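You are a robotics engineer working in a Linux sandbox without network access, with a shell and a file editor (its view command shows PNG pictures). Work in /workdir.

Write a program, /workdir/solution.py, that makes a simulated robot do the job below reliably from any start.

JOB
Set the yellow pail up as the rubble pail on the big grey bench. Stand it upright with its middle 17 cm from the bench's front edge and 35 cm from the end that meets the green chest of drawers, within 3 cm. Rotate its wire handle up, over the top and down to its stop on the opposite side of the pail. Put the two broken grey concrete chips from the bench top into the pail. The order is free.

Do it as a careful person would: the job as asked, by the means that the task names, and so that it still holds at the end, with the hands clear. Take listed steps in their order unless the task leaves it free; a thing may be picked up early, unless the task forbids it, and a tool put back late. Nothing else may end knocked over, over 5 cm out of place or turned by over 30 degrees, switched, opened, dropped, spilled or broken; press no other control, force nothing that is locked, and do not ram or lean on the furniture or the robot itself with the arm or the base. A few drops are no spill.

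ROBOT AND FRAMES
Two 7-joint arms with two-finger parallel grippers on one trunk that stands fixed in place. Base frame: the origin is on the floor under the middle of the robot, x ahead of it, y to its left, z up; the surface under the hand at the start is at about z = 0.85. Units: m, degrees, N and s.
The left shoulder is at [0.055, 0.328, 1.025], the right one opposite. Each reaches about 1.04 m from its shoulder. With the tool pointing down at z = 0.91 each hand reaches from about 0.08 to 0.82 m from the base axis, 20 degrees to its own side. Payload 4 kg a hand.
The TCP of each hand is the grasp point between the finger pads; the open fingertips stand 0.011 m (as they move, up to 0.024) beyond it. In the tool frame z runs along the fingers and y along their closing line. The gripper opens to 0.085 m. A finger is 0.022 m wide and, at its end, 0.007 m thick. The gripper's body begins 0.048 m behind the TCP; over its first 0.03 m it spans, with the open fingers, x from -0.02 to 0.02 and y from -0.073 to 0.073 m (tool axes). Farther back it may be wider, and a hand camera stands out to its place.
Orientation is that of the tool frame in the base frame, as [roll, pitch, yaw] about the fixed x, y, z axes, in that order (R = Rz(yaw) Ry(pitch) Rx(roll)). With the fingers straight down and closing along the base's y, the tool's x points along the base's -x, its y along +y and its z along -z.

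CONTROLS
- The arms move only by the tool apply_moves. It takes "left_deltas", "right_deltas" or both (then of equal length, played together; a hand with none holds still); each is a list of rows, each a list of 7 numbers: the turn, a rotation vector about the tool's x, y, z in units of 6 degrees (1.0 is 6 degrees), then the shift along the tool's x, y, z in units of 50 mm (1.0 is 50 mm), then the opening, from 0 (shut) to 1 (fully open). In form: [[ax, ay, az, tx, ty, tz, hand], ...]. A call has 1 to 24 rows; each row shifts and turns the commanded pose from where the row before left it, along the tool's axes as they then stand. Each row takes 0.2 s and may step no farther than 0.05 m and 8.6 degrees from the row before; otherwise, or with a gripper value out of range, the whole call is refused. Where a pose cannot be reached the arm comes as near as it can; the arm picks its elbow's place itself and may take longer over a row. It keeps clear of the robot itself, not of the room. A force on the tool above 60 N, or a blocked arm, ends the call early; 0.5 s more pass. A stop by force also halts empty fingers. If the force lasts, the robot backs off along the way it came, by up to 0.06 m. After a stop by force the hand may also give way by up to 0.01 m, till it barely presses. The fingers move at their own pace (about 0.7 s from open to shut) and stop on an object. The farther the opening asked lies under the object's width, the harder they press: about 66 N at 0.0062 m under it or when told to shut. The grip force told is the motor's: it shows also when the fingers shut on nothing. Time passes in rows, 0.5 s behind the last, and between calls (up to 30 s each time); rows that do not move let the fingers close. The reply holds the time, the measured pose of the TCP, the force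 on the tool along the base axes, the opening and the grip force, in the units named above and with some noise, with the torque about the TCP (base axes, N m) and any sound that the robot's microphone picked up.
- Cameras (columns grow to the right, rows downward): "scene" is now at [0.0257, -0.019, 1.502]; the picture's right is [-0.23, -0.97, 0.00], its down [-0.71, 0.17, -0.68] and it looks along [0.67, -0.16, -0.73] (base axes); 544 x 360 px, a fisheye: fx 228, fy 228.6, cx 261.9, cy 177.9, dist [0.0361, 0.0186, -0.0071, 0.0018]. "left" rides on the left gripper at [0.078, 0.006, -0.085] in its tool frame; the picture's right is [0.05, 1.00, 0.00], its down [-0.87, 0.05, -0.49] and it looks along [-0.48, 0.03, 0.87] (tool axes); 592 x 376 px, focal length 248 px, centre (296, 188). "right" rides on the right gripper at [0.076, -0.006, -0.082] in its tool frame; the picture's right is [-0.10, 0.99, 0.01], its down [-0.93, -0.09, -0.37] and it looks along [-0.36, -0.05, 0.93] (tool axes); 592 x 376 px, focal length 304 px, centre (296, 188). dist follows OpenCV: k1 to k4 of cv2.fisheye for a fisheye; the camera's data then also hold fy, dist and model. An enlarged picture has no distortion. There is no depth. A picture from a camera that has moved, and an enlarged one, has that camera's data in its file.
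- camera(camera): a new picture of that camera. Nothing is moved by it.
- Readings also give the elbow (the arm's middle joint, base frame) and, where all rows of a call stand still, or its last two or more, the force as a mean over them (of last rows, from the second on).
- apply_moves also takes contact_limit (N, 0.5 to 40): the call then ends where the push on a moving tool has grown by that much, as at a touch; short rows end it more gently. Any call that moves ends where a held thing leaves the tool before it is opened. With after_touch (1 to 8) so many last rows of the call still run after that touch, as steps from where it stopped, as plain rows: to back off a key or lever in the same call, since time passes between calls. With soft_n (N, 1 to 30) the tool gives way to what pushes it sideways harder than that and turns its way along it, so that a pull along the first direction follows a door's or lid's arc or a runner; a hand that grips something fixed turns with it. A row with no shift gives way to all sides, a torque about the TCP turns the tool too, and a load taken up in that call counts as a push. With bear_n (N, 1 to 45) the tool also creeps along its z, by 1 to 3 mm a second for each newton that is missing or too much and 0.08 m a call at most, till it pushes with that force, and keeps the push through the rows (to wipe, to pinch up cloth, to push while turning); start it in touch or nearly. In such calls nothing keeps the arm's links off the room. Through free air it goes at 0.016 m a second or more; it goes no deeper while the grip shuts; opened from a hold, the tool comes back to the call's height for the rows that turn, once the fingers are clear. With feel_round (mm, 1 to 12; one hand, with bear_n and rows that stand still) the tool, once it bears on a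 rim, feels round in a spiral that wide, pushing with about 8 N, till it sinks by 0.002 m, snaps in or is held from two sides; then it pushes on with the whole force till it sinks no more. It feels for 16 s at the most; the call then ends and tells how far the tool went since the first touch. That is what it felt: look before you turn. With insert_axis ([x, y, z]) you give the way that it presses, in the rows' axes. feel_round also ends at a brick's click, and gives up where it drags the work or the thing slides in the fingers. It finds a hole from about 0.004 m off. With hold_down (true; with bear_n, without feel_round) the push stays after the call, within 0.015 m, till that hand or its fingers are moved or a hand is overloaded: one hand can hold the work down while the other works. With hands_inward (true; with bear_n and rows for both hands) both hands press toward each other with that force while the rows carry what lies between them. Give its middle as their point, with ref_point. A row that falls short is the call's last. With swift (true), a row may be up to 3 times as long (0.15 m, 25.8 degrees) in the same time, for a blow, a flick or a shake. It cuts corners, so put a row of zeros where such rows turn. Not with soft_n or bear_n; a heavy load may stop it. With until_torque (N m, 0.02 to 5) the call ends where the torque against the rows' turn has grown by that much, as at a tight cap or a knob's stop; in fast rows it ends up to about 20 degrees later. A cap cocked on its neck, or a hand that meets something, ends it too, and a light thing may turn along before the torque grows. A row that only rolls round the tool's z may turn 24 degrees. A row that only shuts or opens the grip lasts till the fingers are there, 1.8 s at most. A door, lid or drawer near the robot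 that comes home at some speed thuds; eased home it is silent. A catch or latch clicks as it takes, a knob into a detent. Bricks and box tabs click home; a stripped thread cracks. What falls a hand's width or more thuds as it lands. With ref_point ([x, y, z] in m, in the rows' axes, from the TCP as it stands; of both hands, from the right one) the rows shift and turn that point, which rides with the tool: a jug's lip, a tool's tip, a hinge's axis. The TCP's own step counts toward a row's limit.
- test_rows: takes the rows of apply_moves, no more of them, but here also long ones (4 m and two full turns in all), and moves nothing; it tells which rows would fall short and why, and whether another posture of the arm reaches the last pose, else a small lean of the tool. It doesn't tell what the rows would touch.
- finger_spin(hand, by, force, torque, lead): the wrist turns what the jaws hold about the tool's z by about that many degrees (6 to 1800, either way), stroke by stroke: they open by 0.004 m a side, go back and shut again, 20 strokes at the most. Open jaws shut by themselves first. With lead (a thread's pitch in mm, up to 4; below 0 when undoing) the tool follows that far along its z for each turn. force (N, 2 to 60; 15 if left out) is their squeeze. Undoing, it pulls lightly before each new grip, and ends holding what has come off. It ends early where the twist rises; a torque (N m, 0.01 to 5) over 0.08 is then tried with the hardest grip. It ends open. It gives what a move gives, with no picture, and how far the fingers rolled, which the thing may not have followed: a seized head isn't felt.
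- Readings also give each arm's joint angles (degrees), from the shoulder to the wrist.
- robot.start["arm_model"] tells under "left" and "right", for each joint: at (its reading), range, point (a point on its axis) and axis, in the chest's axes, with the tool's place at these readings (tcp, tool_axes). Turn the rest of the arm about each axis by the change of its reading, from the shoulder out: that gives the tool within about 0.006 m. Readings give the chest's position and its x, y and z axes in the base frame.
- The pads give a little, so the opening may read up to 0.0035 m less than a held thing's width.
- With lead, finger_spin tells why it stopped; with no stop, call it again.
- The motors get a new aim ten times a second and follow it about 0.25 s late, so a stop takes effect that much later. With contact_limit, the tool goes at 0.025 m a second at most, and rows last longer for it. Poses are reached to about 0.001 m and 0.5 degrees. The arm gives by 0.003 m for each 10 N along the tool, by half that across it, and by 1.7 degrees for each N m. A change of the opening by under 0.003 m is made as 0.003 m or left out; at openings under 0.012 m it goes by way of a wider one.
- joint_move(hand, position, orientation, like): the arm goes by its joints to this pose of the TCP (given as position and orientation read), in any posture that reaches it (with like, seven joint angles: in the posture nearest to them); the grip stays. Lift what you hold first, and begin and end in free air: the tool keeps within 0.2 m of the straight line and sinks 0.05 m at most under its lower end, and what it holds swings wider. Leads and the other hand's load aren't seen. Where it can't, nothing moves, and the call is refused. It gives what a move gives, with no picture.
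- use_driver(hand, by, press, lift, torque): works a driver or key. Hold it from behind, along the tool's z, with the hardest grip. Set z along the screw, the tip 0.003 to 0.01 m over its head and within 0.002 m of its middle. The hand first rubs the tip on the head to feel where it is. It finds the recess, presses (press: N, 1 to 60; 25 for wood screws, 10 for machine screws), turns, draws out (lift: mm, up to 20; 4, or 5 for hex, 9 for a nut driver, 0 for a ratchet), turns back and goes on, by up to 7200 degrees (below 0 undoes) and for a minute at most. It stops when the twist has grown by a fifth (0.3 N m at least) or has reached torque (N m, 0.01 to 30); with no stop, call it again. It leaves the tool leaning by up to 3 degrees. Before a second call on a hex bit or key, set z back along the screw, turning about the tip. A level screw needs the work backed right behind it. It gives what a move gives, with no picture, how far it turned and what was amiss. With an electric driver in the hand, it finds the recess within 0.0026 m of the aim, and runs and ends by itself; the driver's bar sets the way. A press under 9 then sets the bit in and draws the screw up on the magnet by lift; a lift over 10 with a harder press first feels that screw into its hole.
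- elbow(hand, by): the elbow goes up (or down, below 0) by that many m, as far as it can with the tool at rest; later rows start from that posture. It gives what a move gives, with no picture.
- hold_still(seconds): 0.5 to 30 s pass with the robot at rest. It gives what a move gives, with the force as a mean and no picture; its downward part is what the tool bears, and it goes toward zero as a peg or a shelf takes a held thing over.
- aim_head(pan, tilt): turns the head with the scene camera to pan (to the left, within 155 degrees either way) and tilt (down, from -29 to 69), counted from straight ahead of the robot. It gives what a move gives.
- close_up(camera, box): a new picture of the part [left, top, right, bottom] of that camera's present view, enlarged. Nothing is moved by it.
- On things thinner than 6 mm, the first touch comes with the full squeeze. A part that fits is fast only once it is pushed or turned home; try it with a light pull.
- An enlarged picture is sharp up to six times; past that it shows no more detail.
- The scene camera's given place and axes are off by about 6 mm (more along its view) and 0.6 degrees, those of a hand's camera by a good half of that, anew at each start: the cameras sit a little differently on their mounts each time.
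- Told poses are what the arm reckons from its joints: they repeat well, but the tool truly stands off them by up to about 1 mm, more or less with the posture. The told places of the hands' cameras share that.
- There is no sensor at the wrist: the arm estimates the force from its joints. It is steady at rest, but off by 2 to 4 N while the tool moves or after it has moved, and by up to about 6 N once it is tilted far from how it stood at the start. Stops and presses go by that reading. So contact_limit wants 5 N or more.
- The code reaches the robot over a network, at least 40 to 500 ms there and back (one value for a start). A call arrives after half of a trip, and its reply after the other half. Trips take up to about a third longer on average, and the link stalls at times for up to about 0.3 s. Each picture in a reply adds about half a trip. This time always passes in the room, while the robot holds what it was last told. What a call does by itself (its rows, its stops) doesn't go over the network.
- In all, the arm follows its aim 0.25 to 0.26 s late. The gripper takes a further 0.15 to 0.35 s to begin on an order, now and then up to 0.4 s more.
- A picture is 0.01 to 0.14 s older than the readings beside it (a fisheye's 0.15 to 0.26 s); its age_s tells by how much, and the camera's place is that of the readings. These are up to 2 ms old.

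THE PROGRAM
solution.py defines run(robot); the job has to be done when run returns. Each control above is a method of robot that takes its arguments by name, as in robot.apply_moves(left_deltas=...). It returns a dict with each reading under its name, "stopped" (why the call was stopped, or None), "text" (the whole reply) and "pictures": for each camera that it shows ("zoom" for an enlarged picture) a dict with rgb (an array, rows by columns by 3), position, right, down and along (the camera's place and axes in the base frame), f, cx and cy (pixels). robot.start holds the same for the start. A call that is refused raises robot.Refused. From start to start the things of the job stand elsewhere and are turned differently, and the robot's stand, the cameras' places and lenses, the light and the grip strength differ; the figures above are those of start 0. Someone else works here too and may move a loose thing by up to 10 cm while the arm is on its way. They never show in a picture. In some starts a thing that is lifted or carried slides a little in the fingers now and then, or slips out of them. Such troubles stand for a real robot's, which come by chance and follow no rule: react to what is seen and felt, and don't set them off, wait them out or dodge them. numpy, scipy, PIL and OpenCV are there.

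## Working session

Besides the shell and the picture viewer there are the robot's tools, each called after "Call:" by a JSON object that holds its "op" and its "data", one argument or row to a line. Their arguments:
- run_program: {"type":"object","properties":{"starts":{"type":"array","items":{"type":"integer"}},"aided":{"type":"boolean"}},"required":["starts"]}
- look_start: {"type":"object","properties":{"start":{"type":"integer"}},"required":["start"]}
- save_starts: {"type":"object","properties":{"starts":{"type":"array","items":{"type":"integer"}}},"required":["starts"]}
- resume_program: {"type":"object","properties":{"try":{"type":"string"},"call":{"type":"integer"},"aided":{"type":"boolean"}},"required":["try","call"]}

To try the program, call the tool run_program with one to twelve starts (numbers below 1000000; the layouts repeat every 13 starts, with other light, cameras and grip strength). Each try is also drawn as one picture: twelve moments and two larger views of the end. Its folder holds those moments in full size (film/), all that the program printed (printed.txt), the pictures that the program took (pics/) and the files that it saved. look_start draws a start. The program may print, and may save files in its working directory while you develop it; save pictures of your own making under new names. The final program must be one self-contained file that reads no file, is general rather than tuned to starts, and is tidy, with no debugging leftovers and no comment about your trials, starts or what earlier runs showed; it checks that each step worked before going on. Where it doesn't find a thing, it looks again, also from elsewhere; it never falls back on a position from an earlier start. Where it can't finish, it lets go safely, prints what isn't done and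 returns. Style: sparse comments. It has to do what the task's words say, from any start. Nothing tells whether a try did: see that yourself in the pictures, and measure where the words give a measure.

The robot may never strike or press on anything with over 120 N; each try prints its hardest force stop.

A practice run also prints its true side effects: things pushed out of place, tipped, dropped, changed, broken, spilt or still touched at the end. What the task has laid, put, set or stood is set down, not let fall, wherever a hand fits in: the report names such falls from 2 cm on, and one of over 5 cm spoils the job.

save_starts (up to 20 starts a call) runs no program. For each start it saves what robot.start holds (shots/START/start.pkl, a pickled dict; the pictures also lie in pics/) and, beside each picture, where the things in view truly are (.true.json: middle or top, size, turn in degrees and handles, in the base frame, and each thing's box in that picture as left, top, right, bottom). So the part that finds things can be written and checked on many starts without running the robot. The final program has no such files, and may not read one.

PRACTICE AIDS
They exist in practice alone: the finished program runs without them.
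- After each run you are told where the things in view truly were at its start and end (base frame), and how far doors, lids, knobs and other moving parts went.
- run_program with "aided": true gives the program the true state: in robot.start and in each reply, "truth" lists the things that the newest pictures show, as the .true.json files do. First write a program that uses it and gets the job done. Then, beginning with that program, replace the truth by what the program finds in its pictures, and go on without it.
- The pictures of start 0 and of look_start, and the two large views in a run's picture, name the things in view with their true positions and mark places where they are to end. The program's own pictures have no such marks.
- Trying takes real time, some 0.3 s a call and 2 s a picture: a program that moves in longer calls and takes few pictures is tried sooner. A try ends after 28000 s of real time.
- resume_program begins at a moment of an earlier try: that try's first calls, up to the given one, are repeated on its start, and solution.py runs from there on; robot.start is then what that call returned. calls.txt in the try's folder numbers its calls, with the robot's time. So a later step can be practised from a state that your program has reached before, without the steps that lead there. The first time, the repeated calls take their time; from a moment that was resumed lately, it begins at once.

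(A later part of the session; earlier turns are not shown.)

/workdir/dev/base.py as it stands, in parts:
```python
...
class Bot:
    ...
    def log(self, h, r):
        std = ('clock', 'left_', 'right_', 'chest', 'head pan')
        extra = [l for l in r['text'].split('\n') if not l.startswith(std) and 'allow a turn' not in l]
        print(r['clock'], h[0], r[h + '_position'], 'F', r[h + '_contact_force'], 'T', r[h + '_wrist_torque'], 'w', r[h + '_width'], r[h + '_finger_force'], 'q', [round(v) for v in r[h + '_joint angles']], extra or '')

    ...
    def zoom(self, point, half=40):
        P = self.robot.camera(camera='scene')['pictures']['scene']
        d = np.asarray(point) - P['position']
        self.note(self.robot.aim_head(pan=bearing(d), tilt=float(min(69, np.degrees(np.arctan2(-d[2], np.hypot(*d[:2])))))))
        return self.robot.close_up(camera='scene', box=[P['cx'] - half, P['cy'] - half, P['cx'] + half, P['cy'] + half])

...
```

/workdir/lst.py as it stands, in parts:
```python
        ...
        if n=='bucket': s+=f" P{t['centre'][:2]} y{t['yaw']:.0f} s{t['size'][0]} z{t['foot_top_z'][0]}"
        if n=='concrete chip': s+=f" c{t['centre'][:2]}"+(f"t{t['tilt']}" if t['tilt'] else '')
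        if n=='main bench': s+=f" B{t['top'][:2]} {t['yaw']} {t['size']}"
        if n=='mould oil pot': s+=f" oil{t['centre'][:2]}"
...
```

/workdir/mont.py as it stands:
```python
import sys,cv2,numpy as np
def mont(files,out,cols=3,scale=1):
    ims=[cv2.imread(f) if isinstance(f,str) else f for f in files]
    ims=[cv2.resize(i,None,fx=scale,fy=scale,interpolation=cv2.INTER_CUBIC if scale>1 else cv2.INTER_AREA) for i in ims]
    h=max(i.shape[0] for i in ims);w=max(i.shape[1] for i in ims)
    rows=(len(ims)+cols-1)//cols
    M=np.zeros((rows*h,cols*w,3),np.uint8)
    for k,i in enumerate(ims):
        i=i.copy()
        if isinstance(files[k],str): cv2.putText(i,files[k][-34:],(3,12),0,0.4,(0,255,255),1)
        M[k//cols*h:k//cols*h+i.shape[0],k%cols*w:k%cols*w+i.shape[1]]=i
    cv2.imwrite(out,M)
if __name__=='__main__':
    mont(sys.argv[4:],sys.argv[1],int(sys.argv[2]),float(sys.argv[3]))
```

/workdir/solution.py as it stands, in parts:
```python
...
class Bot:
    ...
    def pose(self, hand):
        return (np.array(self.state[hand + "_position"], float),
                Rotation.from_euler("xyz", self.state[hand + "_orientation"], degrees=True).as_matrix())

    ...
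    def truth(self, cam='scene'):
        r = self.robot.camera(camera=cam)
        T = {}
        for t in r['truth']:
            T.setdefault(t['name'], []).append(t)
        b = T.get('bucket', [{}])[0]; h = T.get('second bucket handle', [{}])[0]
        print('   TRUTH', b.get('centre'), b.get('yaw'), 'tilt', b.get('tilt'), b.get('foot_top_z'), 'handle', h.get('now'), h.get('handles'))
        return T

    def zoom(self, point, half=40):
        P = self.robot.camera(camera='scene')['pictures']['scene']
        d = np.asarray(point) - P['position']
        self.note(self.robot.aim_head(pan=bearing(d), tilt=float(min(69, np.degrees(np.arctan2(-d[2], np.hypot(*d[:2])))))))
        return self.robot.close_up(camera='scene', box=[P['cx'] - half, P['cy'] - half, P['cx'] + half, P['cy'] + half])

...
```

```bash
cd /workdir
cat > dev/core.py <<'E'
"""Sets the yellow pail in its place, puts the two concrete chips into it and lays its handle over."""
from dataclasses import dataclass, replace
from itertools import product

import cv2
import numpy as np
from scipy import ndimage
from scipy.optimize import least_squares
from scipy.spatial.transform import Rotation

UP = np.array([0.0, 0.0, 1.0])
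JAW = 0.085
FROM_FRONT, FROM_END = 0.17, 0.35


class Trouble(Exception):
    """A step did not work out."""


# ---------------------------------------------------------------- geometry

def unit(v):
    return v / np.linalg.norm(v, axis=-1, keepdims=True)


def heading(deg):
    a = np.radians(deg)
    return np.stack([np.cos(a), np.sin(a), np.zeros_like(a)], -1)


def bearing(v):
    return np.degrees(np.arctan2(v[..., 1], v[..., 0]))


def span(v):
    return np.hypot(v[..., 0], v[..., 1])


def wrap(deg):
    return (deg + 180.0) % 360.0 - 180.0


def at_height(p, z):
    return np.array([p[0], p[1], z])


def turn(axis, deg):
    return cv2.Rodrigues(unit(np.asarray(axis, float)) * np.radians(deg))[0]


def tool_axes(spin, toward=0.0, tilt=0.0):
    """Fingers down with the camera on the side `spin`, then tipped toward a bearing."""
    x = heading(spin)
    down = np.array([[x[0], x[1], 0], [x[1], -x[0], 0], [0, 0, -1.0]])
    return turn(heading(toward - 90), tilt) @ down


def between(a, b, step, degrees=7.0):
    rot = Rotation.from_matrix(a[1].T @ b[1]).as_rotvec()
    n = int(np.ceil(max(np.linalg.norm(b[0] - a[0]) / step, np.degrees(np.linalg.norm(rot)) / degrees, 1)))
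    return [(a[0] + (b[0] - a[0]) * k / n, a[1] @ cv2.Rodrigues(rot * k / n)[0]) for k in range(1, n + 1)]


def shifted(pose, by):
    return pose[0] + by, pose[1]


class View:
    """A picture with its camera's model."""

    def __init__(self, picture, camera):
        self.camera = camera
        self.rgb = np.ascontiguousarray(picture["rgb"], np.uint8)
        self.eye = np.array(picture["position"], float)
        self.axes = np.array([picture["right"], picture["down"], picture["along"]], float)
        self.focal = np.array([picture["f"], picture.get("fy", picture["f"])], float)
        self.middle = np.array([picture["cx"], picture["cy"]]) - 0.5
        self.fisheye = picture.get("model") == "fisheye"
        if self.fisheye:
            self.angles = np.linspace(0, 1.7, 400)
            self.radii = self.angles * np.polyval([*picture["dist"][::-1], 1], self.angles ** 2)

    def pixels(self, points):
        c = (points - self.eye) @ self.axes.T
        if self.fisheye:
            r = np.maximum(span(c), 1e-9)
            scale = np.interp(np.arctan2(r, c[..., 2]), self.angles, self.radii) / r
        else:
            scale = 1 / np.maximum(c[..., 2], 1e-4)
        return c[..., :2] * scale[..., None] * self.focal + self.middle

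    def rays(self, pixels):
        xy = (pixels - self.middle) / self.focal
        z = np.ones(xy.shape[:-1])
        if self.fisheye:
            r = np.maximum(span(xy), 1e-9)
            z = r / np.tan(np.interp(r, self.radii, self.angles))
        return unit(np.concatenate([xy, z[..., None]], -1) @ self.axes)

    def on_level(self, pixels, z):
        d = self.rays(pixels)
        return self.eye + d * ((z - self.eye[2]) / np.minimum(d[..., 2:], -1e-3))

    def sample(self, image, points, outside=0):
        """The image's values at a 2-D array of points."""
        uv = np.clip(self.pixels(points), -9, 9999).astype(np.float32)
        return cv2.remap(image, uv, None, cv2.INTER_LINEAR, borderValue=(outside,) * 3)


# ---------------------------------------------------------------- arms and head

class Arm:
    def __init__(self, robot, state, name):
        self.robot, self.state, self.name = robot, state, name
        self.side = 1 if name == "left" else -1
        model = state["arm_model"][name]
        joints = np.array(model["point"] + [model["tcp"]]) + state["chest position"]
        self.shoulder = at_height(joints[0], joints[1, 2])
        self.links = [np.linalg.norm(joints[b] - joints[a]) for a, b in ((1, 3), (3, 5), (5, 7))]
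        self.rest = self.shoulder + 0.39 * heading(87 * self.side) + 0.2 * UP, tool_axes(87 * self.side, 87 * self.side, 5)
        self.opening = JAW

    @property
    def pose(self):
        axes = Rotation.from_euler("xyz", self.state[self.name + "_orientation"], degrees=True).as_matrix()
        return np.array(self.state[self.name + "_position"], float), axes

    @property
    def width(self):
        return self.state[self.name + "_width"]

    def joints(self, poses):
        """Elbow-up joint angles for the poses: swing, shoulder, elbow and the three of the wrist."""
        upper, fore, hand = self.links
        axes = np.array([pose[1] for pose in poses])
        wrist = np.array([pose[0] for pose in poses]) - hand * axes[:, :, 2] - self.shoulder
        swing = np.arctan2(wrist[:, 1], wrist[:, 0])
        elbow = np.arccos(np.clip(((wrist ** 2).sum(1) - upper ** 2 - fore ** 2) / (2 * upper * fore), -1, 1))
        lift = np.arctan2(span(wrist), wrist[:, 2]) - np.arctan2(fore * np.sin(elbow), upper + fore * np.cos(elbow))
        m = Rotation.from_euler("ZY", np.c_[swing, lift + elbow]).inv().as_matrix() @ axes
        return np.degrees(np.c_[swing, lift, elbow, np.arctan2(m[:, 1, 2], m[:, 0, 2]),
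                                np.arccos(np.clip(m[:, 2, 2], -1, 1)), np.arctan2(-m[:, 2, 1], m[:, 2, 0])])

    def pose_of(self, q):
        upper = turn(UP, q[0]) @ turn([0, 1, 0], q[1])
        fore = upper @ turn([0, 1, 0], q[2])
        hand = fore @ turn(UP, q[3]) @ turn([0, 1, 0], q[4]) @ turn(UP, q[5] + 180)
        return self.shoulder + np.c_[upper[:, 2], fore[:, 2], hand[:, 2]] @ self.links, hand

    def ease(self, poses):
        """Degrees to spare at the tightest joint over the poses."""
        swing, lift, elbow, roll, bend, spin = self.joints(poses).T
        swing = swing * self.side
        return np.min([(150 - swing) / 2, swing + 75, lift + 35, (elbow - 18) / 1.5, 143 - elbow,
                       (130 - abs(roll)) / 2, 116 - bend, bend - 12, (168 - abs(spin)) / 2.5])

    def rows(self, poses):
        p, axes = self.pose
        rows = []
        for q, new in poses:
            rot = np.degrees(Rotation.from_matrix(axes.T @ new).as_rotvec())
            rows.append(np.r_[rot / 6, axes.T @ (q - p) / 0.05, self.opening / JAW].tolist())
            p, axes = q, new
        return {self.name + "_deltas": rows}

    def move(self, way, step=0.03, degrees=7.0, **options):
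        """Goes through the poses; false if it was stopped or fell short."""
        poses = [self.pose]
        for pose in way:
            poses += between(poses[-1], pose, step, degrees)
        for k in range(1, len(poses), 24):
            part = poses[k:k + 24]
            self.state.update(self.robot.apply_moves(**self.rows(part), **options))
            if self.state["stopped"] or len(between(self.pose, part[-1], 0.012, 1.5 if k + 24 < len(poses) else 4)) > 1:
                return False
        return True

    def grip(self, *openings):
        rows = [[0.0] * 6 + [float(min(w / JAW, 1))] for w in openings + openings[-1:]]
        self.opening = min(openings[-1], JAW)
        self.state.update(self.robot.apply_moves(**{self.name + "_deltas": rows}))
        return self.width

    def swing_to(self, pose):
        swing, lift, elbow, roll, bend, spin = self.joints([pose])[0].tolist()
        s = self.side
        self.state.update(self.robot.joint_move(
            hand=self.name, position=pose[0].tolist(), like=[-s * swing, lift, 0, elbow, s * roll, bend, s * spin],
            orientation=Rotation.from_matrix(pose[1]).as_euler("xyz", degrees=True).tolist()))

    def travel(self, pose):
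        """Through free air, by even joint motion, never under the lower of the two ends."""
        a, b = self.joints([self.pose, pose])
        floor = min(self.pose[0][2], pose[0][2])
        way = [self.pose_of(q) for q in np.linspace(a, b, int(abs(b - a).max() / 12) + 2)[1:-1]]
        return self.move([(at_height(p, max(p[2], floor)), axes) for p, axes in way] + [pose], 0.035, 6.5)

    def look(self):
        return View(self.robot.camera(camera=self.name)["pictures"][self.name], self.name)

    def viewpoint(self, target, distance, spin=0.0, slant=0):
        """A pose from which the hand's camera sees the target clear of the fingers, as steeply as it can."""
        out = bearing(target - self.shoulder)
        poses = []
        for tilt in range(slant, 60, 5):
            sight = tool_axes(out + spin, out, tilt)
            axes = sight @ turn([0, 1, 0], 18)
            poses.append((target - distance * sight[:, 2] - axes @ [0.077, 0, -0.083], axes))
        return max(poses, key=lambda pose: min(self.ease([pose]), 10))


class Head:
    def __init__(self, robot, state):
        self.robot = robot
        self.view = View(state["pictures"]["scene"], "scene")

    def look(self, target):
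        d = target - self.view.eye
        self.robot.aim_head(pan=float(np.clip(bearing(d), -150, 150)),
                            tilt=float(np.clip(np.degrees(np.arctan2(-d[2], span(d))), 0, 68)))
        self.robot.hold_still(seconds=0.5)
        self.view = View(self.robot.camera(camera="scene")["pictures"]["scene"], "scene")
        return self.view

    def close_up(self, target, radius):
        middle = self.view.pixels(target)
        half = self.view.focal[0] * np.arctan2(radius, np.linalg.norm(target - self.view.eye))
        box = np.clip([middle - half, middle + half], 0, self.view.rgb.shape[1::-1]).round().astype(int)
        return View(self.robot.close_up(camera="scene", box=box.ravel().tolist())["pictures"]["zoom"], "scene")

E
cat > dev/spy.py <<'E'

# ---- development only
class Spy:
    def __init__(self, robot):
        self.robot = robot; self.start = robot.start; self.Refused = robot.Refused
        self.file = open('log.txt', 'w'); self.n = 0; self.T = {}
        self.take(robot.start)
    def say(self, *a):
        print(*a, file=self.file, flush=True)
    def take(self, r):
        new = {}
        for t in r.get('truth') or []:
            new.setdefault(t['name'] + (str(t['size'][0]) if t['name'] == 'concrete chip' else ''), t)
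        self.T.update(new)
        return new
    def __getattr__(self, name):
        def call(**k):
            self.n += 1
            try:
                r = getattr(self.robot, name)(**k)
            except self.Refused as e:
                self.say(self.n, name, 'REFUSED', e); raise
            new = self.take(r)
            h = k.get('hand') or next((s for s in ('left', 'right') if s + '_deltas' in k), None)
            if h and 'clock' in r:
                std = ('clock', 'left_', 'right_', 'chest', 'head pan')
                extra = [l for l in r['text'].split('\n') if not l.startswith(std) and 'allow a turn' not in l]
                self.say(self.n, r['clock'], name[:5], h[0], [round(v, 3) for v in r[h + '_position']], 'F', r[h + '_contact_force'], 'w', r[h + '_width'], 'q', [round(v) for v in r[h + '_joint angles']], extra or '', r['stopped'] or '')
            elif name in ('camera', 'close_up'):
                b = new.get('bucket', {}); g = new.get('second bucket handle', {})
                self.say(self.n, name, k['camera'], *(['T', b.get('centre'), b.get('yaw'), b.get('tilt'), g.get('now')] if b else []))
                if self.T:
                    import json
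                    json.dump(self.T, open('truth_%03d.json' % self.n, 'w'))
            return r
        return call
E
cat > dev/t5.py <<'E'

def run(robot):
    robot = Spy(robot)
    state = dict(robot.start)
    arms = [Arm(robot, state, n) for n in ('left', 'right')]
    head = Head(robot, state)
    for a in arms:
        a.move([(at_height(a.pose[0], 1.22), a.pose[1])])
        a.swing_to(a.rest)
    for pan in (-50, 50, 0):
        head.look(at_height(0.7 * heading(pan), 0.85))
    T = robot.T
    P = T['bucket']; c = np.array(P['centre'])
    head.look(c); head.close_up(c, 0.25)
    a = min(arms, key=lambda a: span(c - a.shoulder))
    top = at_height(c, P['foot_top_z'][1])
    for spin in (-75, 0, 75):
        robot.say('view', a.travel(a.viewpoint(top, 0.3, spin, 10)))
        a.look()
    a.travel(a.rest)
    if 'main bench' in T:
        B = T['main bench']; along = heading(B['yaw']); inn = heading(B['yaw'] + 90)
        if inn @ B['top'] < 0: along, inn = -along, -inn
        corner = np.array(B['top']) - 0.92 * along - 0.38 * inn
    else:
        robot.say('no bench'); yaw = -90 if c[1] < 0 else -45
        along = heading(yaw); inn = heading(yaw + 90); corner = at_height(c, 0.85) - 0.9 * along - 0.15 * inn
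    for u in (0.1, 0.45, 0.8):
        head.look(corner + u * along + 0.25 * inn)
        for v in (0.1, 0.4):
            head.close_up(corner + u * along + v * inn, 0.22)
    for k in [k for k in T if k.startswith('concrete chip')]:
        p = np.array(T[k]['centre'])
        a = arms[0]
        robot.say('chip', a.travel(a.viewpoint(p, 0.46, 0, 0)))
        v = a.look()
        m = v.pixels(p)
        robot.close_up(camera=a.name, box=[int(x) for x in (*(m - 70), *(m + 70))])
E
cat dev/core.py dev/spy.py dev/t5.py > solution.py
```

```text
(no output)
```

Call:
{"op": "run_program", "data": {
  "starts": [0,1,2,3,4,5,7,8,9,10,11,12],
  "aided": true
}}

```text
start 0: the program ran to its end; ended at 78 s after 46 calls; force stops 0; side effects: none; picture: runs/010_start0/film.png
truly, at the start (base frame, m): bucket middle [0.5, -0.403, 0.986], turned -12.0 degrees; second bucket handle middle [0.473, -0.537, 1.094], turned to 93.0 degrees (shut 93.0, open -93.0); concrete chip middle [0.659, -0.113, 0.862], turned 96.0 degrees; probe thermometer middle [0.397, -0.705, 0.86], turned -107.0 degrees
truly, at the end (base frame, m): bucket middle [0.5, -0.403, 0.986], turned -12.0 degrees; second bucket handle middle [0.473, -0.537, 1.094], turned to 93.0 degrees (shut 93.0, open -93.0); concrete chip middle [0.659, -0.113, 0.862], turned 96.0 degrees; concrete chip middle [0.619, -0.217, 0.862], turned -10.0 degrees; mould oil pot middle [0.828, -0.157, 0.873], turned -55.0 degrees
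truly, parts that move: second bucket handle turns from 93 (shut) to -93 (open) degrees: 93 at the start, 93 to 93 on the way, 93 at the end; rebound hammer plunger slides from 0 (shut) to 60 (open) mm: -0 at the start, -0 to -0 on the way, -0 at the end

start 1: the program ran to its end; ended at 85 s after 48 calls; force stops 0; side effects: none; picture: runs/010_start1/film.png
truly, at the start (base frame, m): bucket middle [0.649, -0.175, 0.981], turned -15.0 degrees; second bucket handle middle [0.615, -0.303, 1.087], turned to 93.0 degrees (shut 93.0, open -93.0); concrete chip middle [0.829, 0.058, 0.862], turned -108.0 degrees; concrete chip middle [0.674, -0.006, 0.861], turned 11.0 degrees; probe thermometer middle [0.513, -0.592, 0.858], turned -141.0 degrees; rebound hammer plunger middle [0.697, 0.362, 0.874], slid to -0.0 (shut 0.0, open 0.06); mould of fresh concrete middle [0.839, -0.462, 0.905], turned -83.0 degrees
truly, at the end (base frame, m): bucket middle [0.649, -0.175, 0.981], turned -15.0 degrees; second bucket handle middle [0.615, -0.303, 1.087], turned to 93.0 degrees (shut 93.0, open -93.0); concrete chip middle [0.829, 0.058, 0.862], turned -108.0 degrees; concrete chip middle [0.674, -0.006, 0.861], turned 11.0 degrees
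truly, parts that move: second bucket handle turns from 93 (shut) to -93 (open) degrees: 93 at the start, 93 to 93 on the way, 93 at the end; rebound hammer plunger slides from 0 (shut) to 60 (open) mm: -0 at the start, -0 to -0 on the way, -0 at the end; ultrasonic pulse tester sliding probe slides from 0 (shut) to 46 (open) mm: 0 at the start, 0 to 0 on the way, 0 at the end; cube height gauge jaw slides from 0 (shut) to 80 (open) mm: 0.3 at the start, 0.3 to 0.3 on the way, 0.3 at the end

start 2: the program ran to its end; ended at 70 s after 44 calls; force stops 0; side effects: none; picture: runs/010_start2/film.png
truly, at the start (base frame, m): bucket middle [0.501, -0.317, 0.987], turned 176.0 degrees; second bucket handle middle [0.511, -0.176, 1.1], turned to 93.0 degrees (shut 93.0, open -93.0); concrete chip middle [0.661, -0.131, 0.857], turned 178.0 degrees; rebound hammer plunger middle [0.681, 0.352, 0.871], slid to -0.0 (shut 0.0, open 0.06)
truly, at the end (base frame, m): bucket middle [0.501, -0.317, 0.987], turned 176.0 degrees; main bench top [0.779, -0.389, 0.846], turned -94.0 degrees; second bucket handle middle [0.511, -0.176, 1.1], turned to 93.0 degrees (shut 93.0, open -93.0); concrete chip middle [0.718, -0.367, 0.857], turned 47.0 degrees; concrete chip middle [0.661, -0.131, 0.857], turned 178.0 degrees; mould oil pot middle [0.837, -0.065, 0.868], turned -71.0 degrees
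truly, parts that move: second bucket handle turns from 93 (shut) to -93 (open) degrees: 93 at the start, 93 to 93 on the way, 93 at the end; rebound hammer plunger slides from 0 (shut) to 60 (open) mm: -0 at the start, -0 to -0 on the way, -0 at the end

start 3: the program ran to its end; ended at 83 s after 48 calls; force stops 0; side effects: none; picture: runs/010_start3/film.png
truly, at the start (base frame, m): bucket middle [0.613, -0.282, 0.986], turned -177.0 degrees; second bucket handle middle [0.606, -0.144, 1.097], turned to 93.0 degrees (shut 93.0, open -93.0); concrete chip middle [0.876, -0.112, 0.861], turned -153.0 degrees; concrete chip middle [0.543, 0.062, 0.86], turned -123.0 degrees; rebound hammer plunger middle [0.726, 0.316, 0.873], slid to -0.0 (shut 0.0, open 0.06)
truly, at the end (base frame, m): bucket middle [0.613, -0.282, 0.986], turned -177.0 degrees; second bucket handle middle [0.606, -0.144, 1.097], turned to 93.0 degrees (shut 93.0, open -93.0); concrete chip middle [0.543, 0.062, 0.86], turned -123.0 degrees
truly, parts that move: second bucket handle turns from 93 (shut) to -93 (open) degrees: 93 at the start, 93 to 93 on the way, 93 at the end; rebound hammer plunger slides from 0 (shut) to 60 (open) mm: -0 at the start, -0 to -0 on the way, -0 at the end; cube height gauge jaw slides from 0 (shut) to 80 (open) mm: 0.3 at the start, 0.3 to 0.3 on the way, 0.3 at the end

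start 4: the program ran to its end; ended at 77 s after 48 calls; force stops 0; side effects: none; picture: runs/010_start4/film.png
truly, at the start (base frame, m): bucket middle [0.629, -0.333, 0.969], turned -85.0 degrees; main bench top [0.889, -0.315, 0.843], turned -85.0 degrees; second bucket handle middle [0.503, -0.345, 1.07], turned to 93.0 degrees (shut 93.0, open -93.0); concrete chip middle [0.773, 0.048, 0.856], turned -75.0 degrees; concrete chip middle [0.648, -0.066, 0.855], turned 48.0 degrees
truly, at the end (base frame, m): bucket middle [0.629, -0.333, 0.969], turned -85.0 degrees; second bucket handle middle [0.503, -0.345, 1.07], turned to 93.0 degrees (shut 93.0, open -93.0); concrete chip middle [0.773, 0.048, 0.856], turned -75.0 degrees; concrete chip middle [0.648, -0.066, 0.855], turned 48.0 degrees
truly, parts that move: second bucket handle turns from 93 (shut) to -93 (open) degrees: 93 at the start, 93 to 93 on the way, 93 at the end; rebound hammer plunger slides from 0 (shut) to 60 (open) mm: -0 at the start, -0 to -0 on the way, -0 at the end

start 5: the program ran to its end; ended at 79 s after 48 calls; force stops 0; side effects: none; picture: runs/010_start5/film.png
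truly, at the start (base frame, m): bucket middle [0.546, -0.221, 0.989], turned 84.0 degrees; concrete chip middle [0.745, -0.058, 0.866], turned -21.0 degrees; concrete chip middle [0.558, 0.007, 0.865], turned 66.0 degrees; probe thermometer middle [0.473, -0.635, 0.863], turned -117.0 degrees; rebound hammer middle [0.713, 0.392, 0.88], turned -40.0 degrees
truly, at the end (base frame, m): bucket middle [0.546, -0.221, 0.989], turned 84.0 degrees; second bucket handle middle [0.681, -0.236, 1.096], turned to 93.0 degrees (shut 93.0, open -93.0); concrete chip middle [0.745, -0.058, 0.866], turned -21.0 degrees; concrete chip middle [0.558, 0.007, 0.865], turned 66.0 degrees
truly, parts that move: second bucket handle turns from 93 (shut) to -93 (open) degrees: 93 at the start, 93 to 93 on the way, 93 at the end; rebound hammer plunger slides from 0 (shut) to 60 (open) mm: -0 at the start, -0 to -0 on the way, -0 at the end; ultrasonic pulse tester sliding probe slides from 0 (shut) to 46 (open) mm: 0 at the start, 0 to 0 on the way, 0 at the end; cube height gauge jaw slides from 0 (shut) to 80 (open) mm: 0.3 at the start, 0.3 to 0.3 on the way, 0.3 at the end

start 7: the program ran to its end; ended at 76 s after 48 calls; force stops 0; side effects: none; picture: runs/010_start7/film.png
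truly, at the start (base frame, m): bucket middle [0.573, -0.268, 0.986], turned 88.0 degrees; concrete chip middle [0.806, -0.114, 0.859], turned -176.0 degrees; concrete chip middle [0.487, -0.079, 0.858], turned 94.0 degrees; probe thermometer middle [0.406, -0.666, 0.856], turned -131.0 degrees
truly, at the end (base frame, m): bucket middle [0.573, -0.268, 0.986], turned 88.0 degrees; second bucket handle middle [0.713, -0.273, 1.098], turned to 93.0 degrees (shut 93.0, open -93.0); concrete chip middle [0.806, -0.114, 0.859], turned -176.0 degrees; concrete chip middle [0.487, -0.079, 0.858], turned 94.0 degrees
truly, parts that move: second bucket handle turns from 93 (shut) to -93 (open) degrees: 93 at the start, 93 to 93 on the way, 93 at the end; rebound hammer plunger slides from 0 (shut) to 60 (open) mm: -0 at the start, -0 to -0 on the way, -0 at the end; cube height gauge jaw slides from 0 (shut) to 80 (open) mm: 0.3 at the start, 0.3 to 0.3 on the way, 0.3 at the end

start 8: the program ran to its end; ended at 77 s after 47 calls; force stops 0; side effects: none; picture: runs/010_start8/film.png
truly, at the start (base frame, m): bucket middle [0.599, 0.176, 0.979], turned 109.0 degrees; concrete chip middle [0.504, 0.431, 0.857], turned -32.0 degrees; concrete chip middle [0.305, 0.307, 0.857], turned 28.0 degrees; mould oil pot middle [0.615, 0.567, 0.867], turned -59.0 degrees
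truly, at the end (base frame, m): bucket middle [0.599, 0.176, 0.979], turned 109.0 degrees; concrete chip middle [0.504, 0.431, 0.857], turned -32.0 degrees; concrete chip middle [0.305, 0.307, 0.857], turned 28.0 degrees
truly, parts that move: second bucket handle turns from 93 (shut) to -93 (open) degrees: 93 at the start, 93 to 93 on the way, 93 at the end; rebound hammer plunger slides from 0 (shut) to 60 (open) mm: -0 at the start, -0 to -0 on the way, -0 at the end

start 9: the program ran to its end; ended at 75 s after 48 calls; force stops 0; side effects: none; picture: runs/010_start9/film.png
truly, at the start (base frame, m): bucket middle [0.586, -0.307, 0.967], turned -79.0 degrees; main bench top [0.849, -0.326, 0.842], turned -89.0 degrees; second bucket handle middle [0.464, -0.332, 1.066], turned to 93.0 degrees (shut 93.0, open -93.0); concrete chip middle [0.762, -0.004, 0.855], turned 79.0 degrees; concrete chip middle [0.641, -0.079, 0.854], turned -42.0 degrees; probe thermometer middle [0.53, -0.673, 0.852], turned -82.0 degrees
truly, at the end (base frame, m): bucket middle [0.586, -0.307, 0.967], turned -79.0 degrees; second bucket handle middle [0.464, -0.332, 1.066], turned to 93.0 degrees (shut 93.0, open -93.0); concrete chip middle [0.762, -0.004, 0.855], turned 79.0 degrees; concrete chip middle [0.641, -0.079, 0.854], turned -42.0 degrees
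truly, parts that move: second bucket handle turns from 93 (shut) to -93 (open) degrees: 93 at the start, 93 to 93 on the way, 93 at the end; rebound hammer plunger slides from 0 (shut) to 60 (open) mm: -0 at the start, -0 to -0 on the way, -0 at the end

start 10: the program ran to its end; ended at 76 s after 48 calls; force stops 0; side effects: none; picture: runs/010_start10/film.png
truly, at the start (base frame, m): bucket middle [0.714, -0.25, 0.969], turned 97.0 degrees; concrete chip middle [0.634, -0.033, 0.859], turned -83.0 degrees; concrete chip middle [0.488, 0.087, 0.858], turned 92.0 degrees; probe thermometer middle [0.515, -0.688, 0.856], turned -112.0 degrees
truly, at the end (base frame, m): bucket middle [0.714, -0.25, 0.969], turned 97.0 degrees; concrete chip middle [0.634, -0.033, 0.859], turned -83.0 degrees; concrete chip middle [0.488, 0.087, 0.858], turned 92.0 degrees
truly, parts that move: second bucket handle turns from 93 (shut) to -93 (open) degrees: 93 at the start, 93 to 93 on the way, 93 at the end; rebound hammer plunger slides from 0 (shut) to 60 (open) mm: -0 at the start, -0 to -0 on the way, -0 at the end

start 11: the program ran to its end; ended at 73 s after 48 calls; force stops 0; side effects: none; picture: runs/010_start11/film.png
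truly, at the start (base frame, m): bucket middle [0.582, -0.282, 0.991], turned -156.0 degrees; second bucket handle middle [0.526, -0.153, 1.104], turned to 93.0 degrees (shut 93.0, open -93.0); concrete chip middle [0.633, -0.085, 0.862], turned -23.0 degrees; rebound hammer plunger middle [0.633, 0.389, 0.876], slid to -0.0 (shut 0.0, open 0.06); probe thermometer middle [0.477, -0.661, 0.861], turned -113.0 degrees
truly, at the end (base frame, m): bucket middle [0.582, -0.282, 0.991], turned -156.0 degrees; main bench top [0.834, -0.327, 0.851], turned -86.0 degrees; second bucket handle middle [0.526, -0.153, 1.104], turned to 93.0 degrees (shut 93.0, open -93.0); concrete chip middle [0.845, -0.071, 0.862], turned -128.0 degrees; concrete chip middle [0.633, -0.085, 0.862], turned -23.0 degrees; mould oil pot middle [0.799, 0.09, 0.873], turned -123.0 degrees
truly, parts that move: second bucket handle turns from 93 (shut) to -93 (open) degrees: 93 at the start, 93 to 93 on the way, 93 at the end; rebound hammer plunger slides from 0 (shut) to 60 (open) mm: -0 at the start, -0 to -0 on the way, -0 at the end; cube height gauge jaw slides from 0 (shut) to 80 (open) mm: 0.3 at the start, 0.3 to 0.3 on the way, 0.3 at the end

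start 12: the program ran to its end; ended at 67 s after 46 calls; force stops 0; side effects: none; picture: runs/010_start12/film.png
truly, at the start (base frame, m): bucket middle [0.525, -0.439, 0.979], turned 166.0 degrees; main bench top [0.822, -0.403, 0.84], turned -91.0 degrees; second bucket handle middle [0.559, -0.304, 1.09], turned to 93.0 degrees (shut 93.0, open -93.0); concrete chip middle [0.67, -0.013, 0.853], turned 20.0 degrees; concrete chip middle [0.609, 0.006, 0.852], turned -52.0 degrees; probe thermometer middle [0.465, -0.715, 0.85], turned -91.0 degrees
truly, at the end (base frame, m): bucket middle [0.525, -0.439, 0.979], turned 166.0 degrees; main bench top [0.822, -0.403, 0.84], turned -91.0 degrees; second bucket handle middle [0.559, -0.304, 1.09], turned to 93.0 degrees (shut 93.0, open -93.0); concrete chip middle [0.67, -0.013, 0.853], turned 20.0 degrees; concrete chip middle [0.609, 0.006, 0.852], turned -52.0 degrees; mould oil pot middle [0.81, -0.058, 0.863], turned -138.0 degrees
truly, parts that move: second bucket handle turns from 93 (shut) to -93 (open) degrees: 93 at the start, 93 to 93 on the way, 93 at the end
```

```bash
cd /workdir
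ls runs/010_start2 | tr '\n' ' '; cut -c1-220 runs/010_start2/log.txt | sed -n '1,4p;18,34p'; grep -h "False\|out of reach" runs/010_*/log.txt | cut -c1-300 | head; python3 - <<'E'
import glob
from mont import mont
f=[]
for s in (1,7,10):
    f+=[sorted(glob.glob(f'runs/010_start{s}/pics/*zoom.png'))[0]]+sorted(glob.glob(f'runs/010_start{s}/pics/*right.png'))[1:4]
mont(f,'v/a.png',4,0.7)
E
```

```text
calls.txt film film.png log.txt pics printed.txt solution.py truth_007.json truth_010.json truth_013.json truth_016.json truth_017.json truth_019.json truth_021.json truth_023.json truth_028.json truth_029.json truth_030.json truth_033.json truth_034.json truth_035.json truth_038.json truth_039.json truth_040.json truth_043.json truth_044.json 1 1.4 apply l [0.373, 0.335, 1.22] F [0.2, -1.8, -0.8] w 0.0852 q [-115, -17, -83, 72, -18, 110, -154]  
2 9.8 joint l [0.08, 0.72, 1.224] F [2.6, -1.0, 0.2] w 0.0852 q [-88, 9, 0, 64, 0, 102, 0]  
3 11.2 apply r [0.499, -0.335, 1.219] F [-0.6, -1.3, 0.8] w 0.0852 q [31, 26, 65, 52, -26, 114, -160]  
4 20.0 joint r [0.081, -0.72, 1.225] F [0.2, -2.6, -0.9] w 0.0852 q [-84, 8, 4, 65, 0, 102, 0]  
23 camera right T [0.501, -0.317, 0.987] 176.0 0 93.0
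24 50.5 apply r [0.139, -0.707, 1.233] F [-0.7, -0.6, -0.5] w 0.0852 q [-51, 7, 37, 66, -8, 102, 16]  
25 51.6 apply r [0.08, -0.72, 1.224] F [-1.9, -0.8, 0.2] w 0.0852 q [-55, 9, 42, 65, -7, 103, 7]  
no bench
28 camera scene T [0.501, -0.317, 0.987] 176.0 0 93.0
29 close_up scene T [0.501, -0.317, 0.987] 176.0 0 93.0
30 close_up scene T [0.501, -0.317, 0.987] 176.0 0 93.0
33 camera scene T [0.501, -0.317, 0.987] 176.0 0 93.0
34 close_up scene T [0.501, -0.317, 0.987] 176.0 0 93.0
35 close_up scene T [0.501, -0.317, 0.987] 176.0 0 93.0
38 camera scene T [0.501, -0.317, 0.987] 176.0 0 93.0
39 close_up scene T [0.501, -0.317, 0.987] 176.0 0 93.0
40 close_up scene T [0.501, -0.317, 0.987] 176.0 0 93.0
41 65.9 apply l [0.619, 0.376, 1.211] F [0.4, -0.2, -0.8] w 0.0852 q [-20, 23, -28, 53, 14, 86, -8]  
42 69.5 apply l [0.575, -0.064, 1.2] F [0.6, 0.4, 0.1] w 0.0852 q [22, 32, -38, 46, 26, 79, -12]  
chip True
43 camera left T [0.501, -0.317, 0.987] 176.0 0 93.0
```

View /workdir/v/a.png

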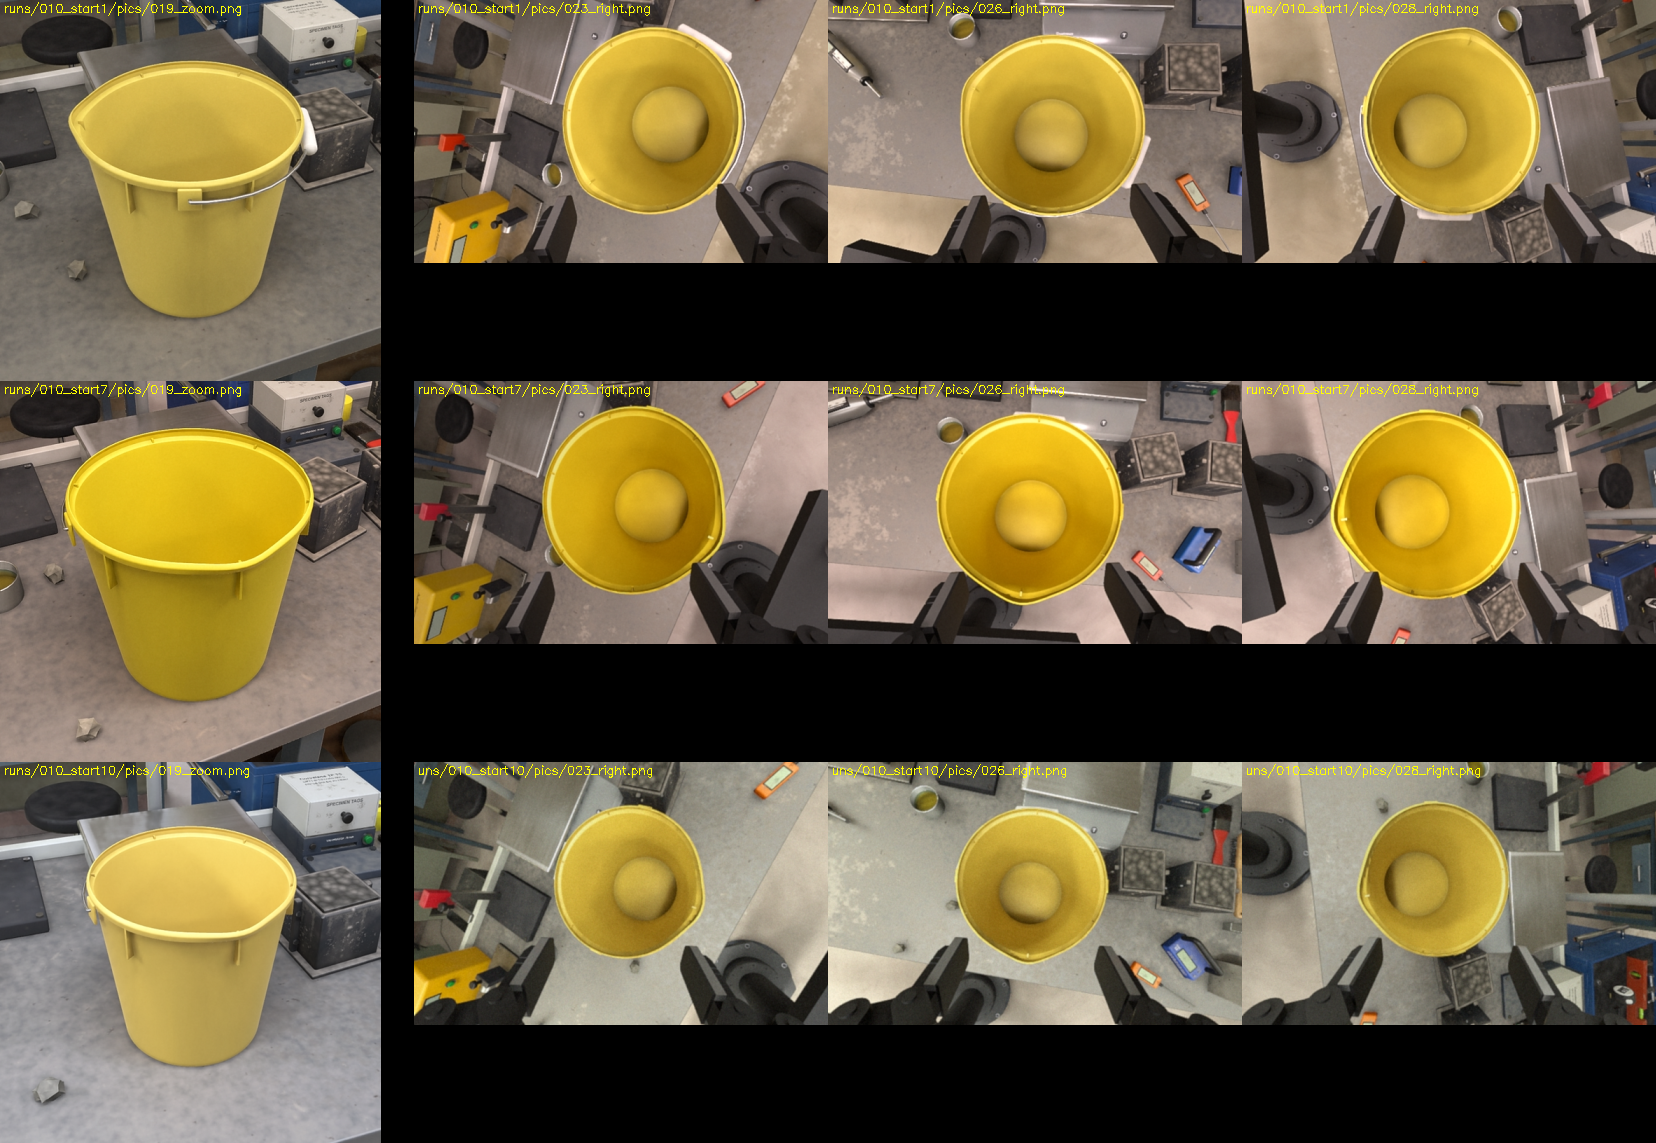

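```bash
cd /workdir && cat > dev/data.py <<'E'
import glob,json,cv2,numpy as np,os
def pic(f):
    p=json.load(open(f[:-4]+'.json')); p['rgb']=cv2.imread(f)[...,::-1]; return p
def pics(d,kind): return sorted(glob.glob(f'{d}/pics/*_{kind}.png'))
def truth(d): return json.load(open(sorted(glob.glob(d+'/truth_*.json'))[-1]))
RUNS=sorted(glob.glob('/workdir/runs/010_start*'),key=lambda d:int(d.split('start')[1]))
E
cat > dev/shape.py <<'E'
import sys; sys.path.insert(0,'dev')
from core import *; from data import *
np.set_printoptions(precision=4,suppress=True,linewidth=160)
def yellowness(rgb):
    c=cv2.GaussianBlur(rgb.astype(np.float32),(0,0),0.7); r,g,b=c[...,0],c[...,1],c[...,2]
    return ((r+g)/2-b)/((r+g)/2+12)*((g>0.58*r)&(g<1.2*r))
def outline(v,c):
    m=(yellowness(v.rgb)>0.36).astype(np.uint8)
    m=cv2.morphologyEx(m,cv2.MORPH_OPEN,np.ones((3,3)))
    cs=cv2.findContours(m,cv2.RETR_EXTERNAL,cv2.CHAIN_APPROX_NONE)[0]
    p=max(cs,key=cv2.contourArea)[:,0].astype(float)
    return p[::max(1,len(p)//200)]
def res(v,rays,cam,x,y,z,s,hd,sh):
    rf,rw,R,z1,z2,amp,wid,r2=sh
    Q=cv2.Rodrigues(cam[3:]@v.axes)[0]; d=rays@Q.T; e=v.eye+cam[:3]@v.axes
    zs=np.r_[np.linspace(0.008,0.9,14),z1,z2]; rs=np.r_[np.linspace(rf,rw,14),R,r2]
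    t=(z+zs*s-e[2])/d[:,2:]
    p=e[:2]+t[...,None]*d[:,None,:2]-[x,y]
    r=span(p); a=wrap(bearing(p[:,-2:])-hd-180)
    rr=np.tile(rs,(len(d),1)); rr[:,-2:]+=amp*np.exp(-(a/wid)**2)
    k=abs(d[:,2:])/np.hypot(d[:,2:],(p*d[:,None,:2]).sum(-1)/r)
    return ((r-rr*s)*k).min(1)*1000
D=[]
for d in RUNS:
    T=truth(d)['bucket']; c=np.array(T['centre'])
    h='left' if d.endswith('t8') else 'right'
    vs=[View(pic(pics(d,'zoom')[0]),'scene')]+[View(pic(f),h) for f in pics(d,h)[1:4]]
    D.append(([(v,v.rays(outline(v,c))) for v in vs],[c[0],c[1],T['foot_top_z'][0],T['size'][0],T['yaw']-90]))
SG=np.array([[.004,.004,.007,.007,.007,.007],[.0022,.0022,.004,.004,.004,.004]])
def one(x,dd,sh,pose):
    cams=x.reshape(2,6)*SG
    return np.concatenate([res(v,r,cams[int(v.camera!='scene')],*pose,sh) for v,r in dd]+[x*0.7])
sh=np.array([0.365,0.46,0.49,0.915,0.942,0.04,14,0.485]); X=np.zeros((len(D),12))
from scipy.sparse import lil_matrix
def allr(p): return np.concatenate([one(p[8+12*i:20+12*i],dd,p[:8],pose) for i,(dd,pose) in enumerate(D)])
n=[len(one(X[0],dd,sh,pose)) for dd,pose in D]; S=lil_matrix((sum(n),8+X.size)); S[:,:8]=1; o=0
for i,k in enumerate(n): S[o:o+k,8+12*i:20+12*i]=1; o+=k
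r=least_squares(allr,np.r_[sh,X.ravel()],loss='soft_l1',jac_sparsity=S,x_scale=np.r_[[.01]*6,3,.01,np.ones(X.size)],max_nfev=40)
sh=r.x[:8]; print(sh,np.median(abs(r.fun))); C=r.x[8:].reshape(-1,2,6)*SG*1000; print(C.std(0),C.mean(0))
for sel in ([0,1,3],[0,2]):
  print(sel)
  for dd,pose in D:
    dd=[dd[i] for i in sel]; sc=np.array([.001,.001,.001,.001,1])
    f=lambda p: np.r_[one(p[5:],dd,sh,pose+p[:5]*sc),(pose[2]+p[2]*.001-.847)/.008]
    r=least_squares(f,np.r_[4,-4,3,3,5,np.zeros(12)],loss='soft_l1')
    print(r.x[:5].round(1),end=' ')
E
time python3 dev/shape.py
```

```text
[ 0.1956  0.3859  0.3941  0.865   0.9344  0.025  14.9621  0.3851] 0.5415818284642144
[[ 3.9909 28.7622 17.8693 38.8907  7.2181 10.954 ]
 [ 3.6116  4.521   3.8469  4.8229  6.161  18.1795]] [[ -2.4912   7.3183 152.3001  34.542   -2.9964  -3.7142]
 [  1.2663  -6.8476  67.0592   0.8468  -2.5281   7.8823]]
[0, 1, 3]
[ -74.5   12.8  556.3 -286.7   51.4] [ -93.4  -24.7  530.8 -279.5   -6.2] [ -94.4   -1.8  539.6 -297.7    2.8] [  59.7    6.    81.7 -262.3    0.2] [  0.4  -0.2  12.6 -11.5   1.7] [ -70.7  -16.2  536.7 -280.1   -1. ] [ -89.2  -10.9  523.3 -291.7    4.6] [ -94.2   27.3  533.5 -279.5   -0.4] [-3.  -0.2  5.8  6.8  3.9] [ -82.9  -10.1  471.8 -255.4   -0.7] [-4.1 -0.6  5.7  5.7  0.5] [  46.9   -9.    76.  -272.2    1.3] [0, 2]
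[ -54.1   15.   555.9 -286.6  283.6] [  -2.2   23.2   13.7 -130.5    1.1] [-8.2 10.4 16.4 14.1  0.6] [  -4.5    3.5   52.9 -245.9   -0.3] [ 0.3 -2.8  9.7  0.6  2. ] [ -39.8  -12.8  198.6 -280.1   -1.1] [ -46.5   -6.2  548.5 -294.2   47. ] [ -63.    25.6  208.6 -279.5   -0.4] [ -23.8    5.    54.5 -235.3   -1.5] [ -15.5   -9.1  160.8 -255.3   -0.2] [ 0.3 -3.2  7.   7.   2. ] [-19.7   7.7 165.2 -60.5   0.5] 
real	1m28.858s
user	2m26.553s
sys	0m0.138s
```

```bash
cd /workdir && export OMP_NUM_THREADS=1 && python3 - <<'E'
import sys; sys.path.insert(0,'dev')
s=open('dev/shape.py').read()
exec(s[:s.index('SG=')])
from mont import mont
ims=[]
for dd,pose in D:
    for v,r in (dd[0],dd[2]):
        y=yellowness(v.rgb); m=y>0.36
        im=cv2.applyColorMap(np.clip(y*255,0,255).astype(np.uint8),cv2.COLORMAP_TURBO)
        for p in v.pixels(v.eye+r): cv2.circle(im,tuple(p.round().astype(int).tolist()),2,(255,255,255),-1)
        ims.append(cv2.resize(im,(400,330)))
mont(ims,'v/a.png',6,0.65)
E
```

```text
(no output)
```

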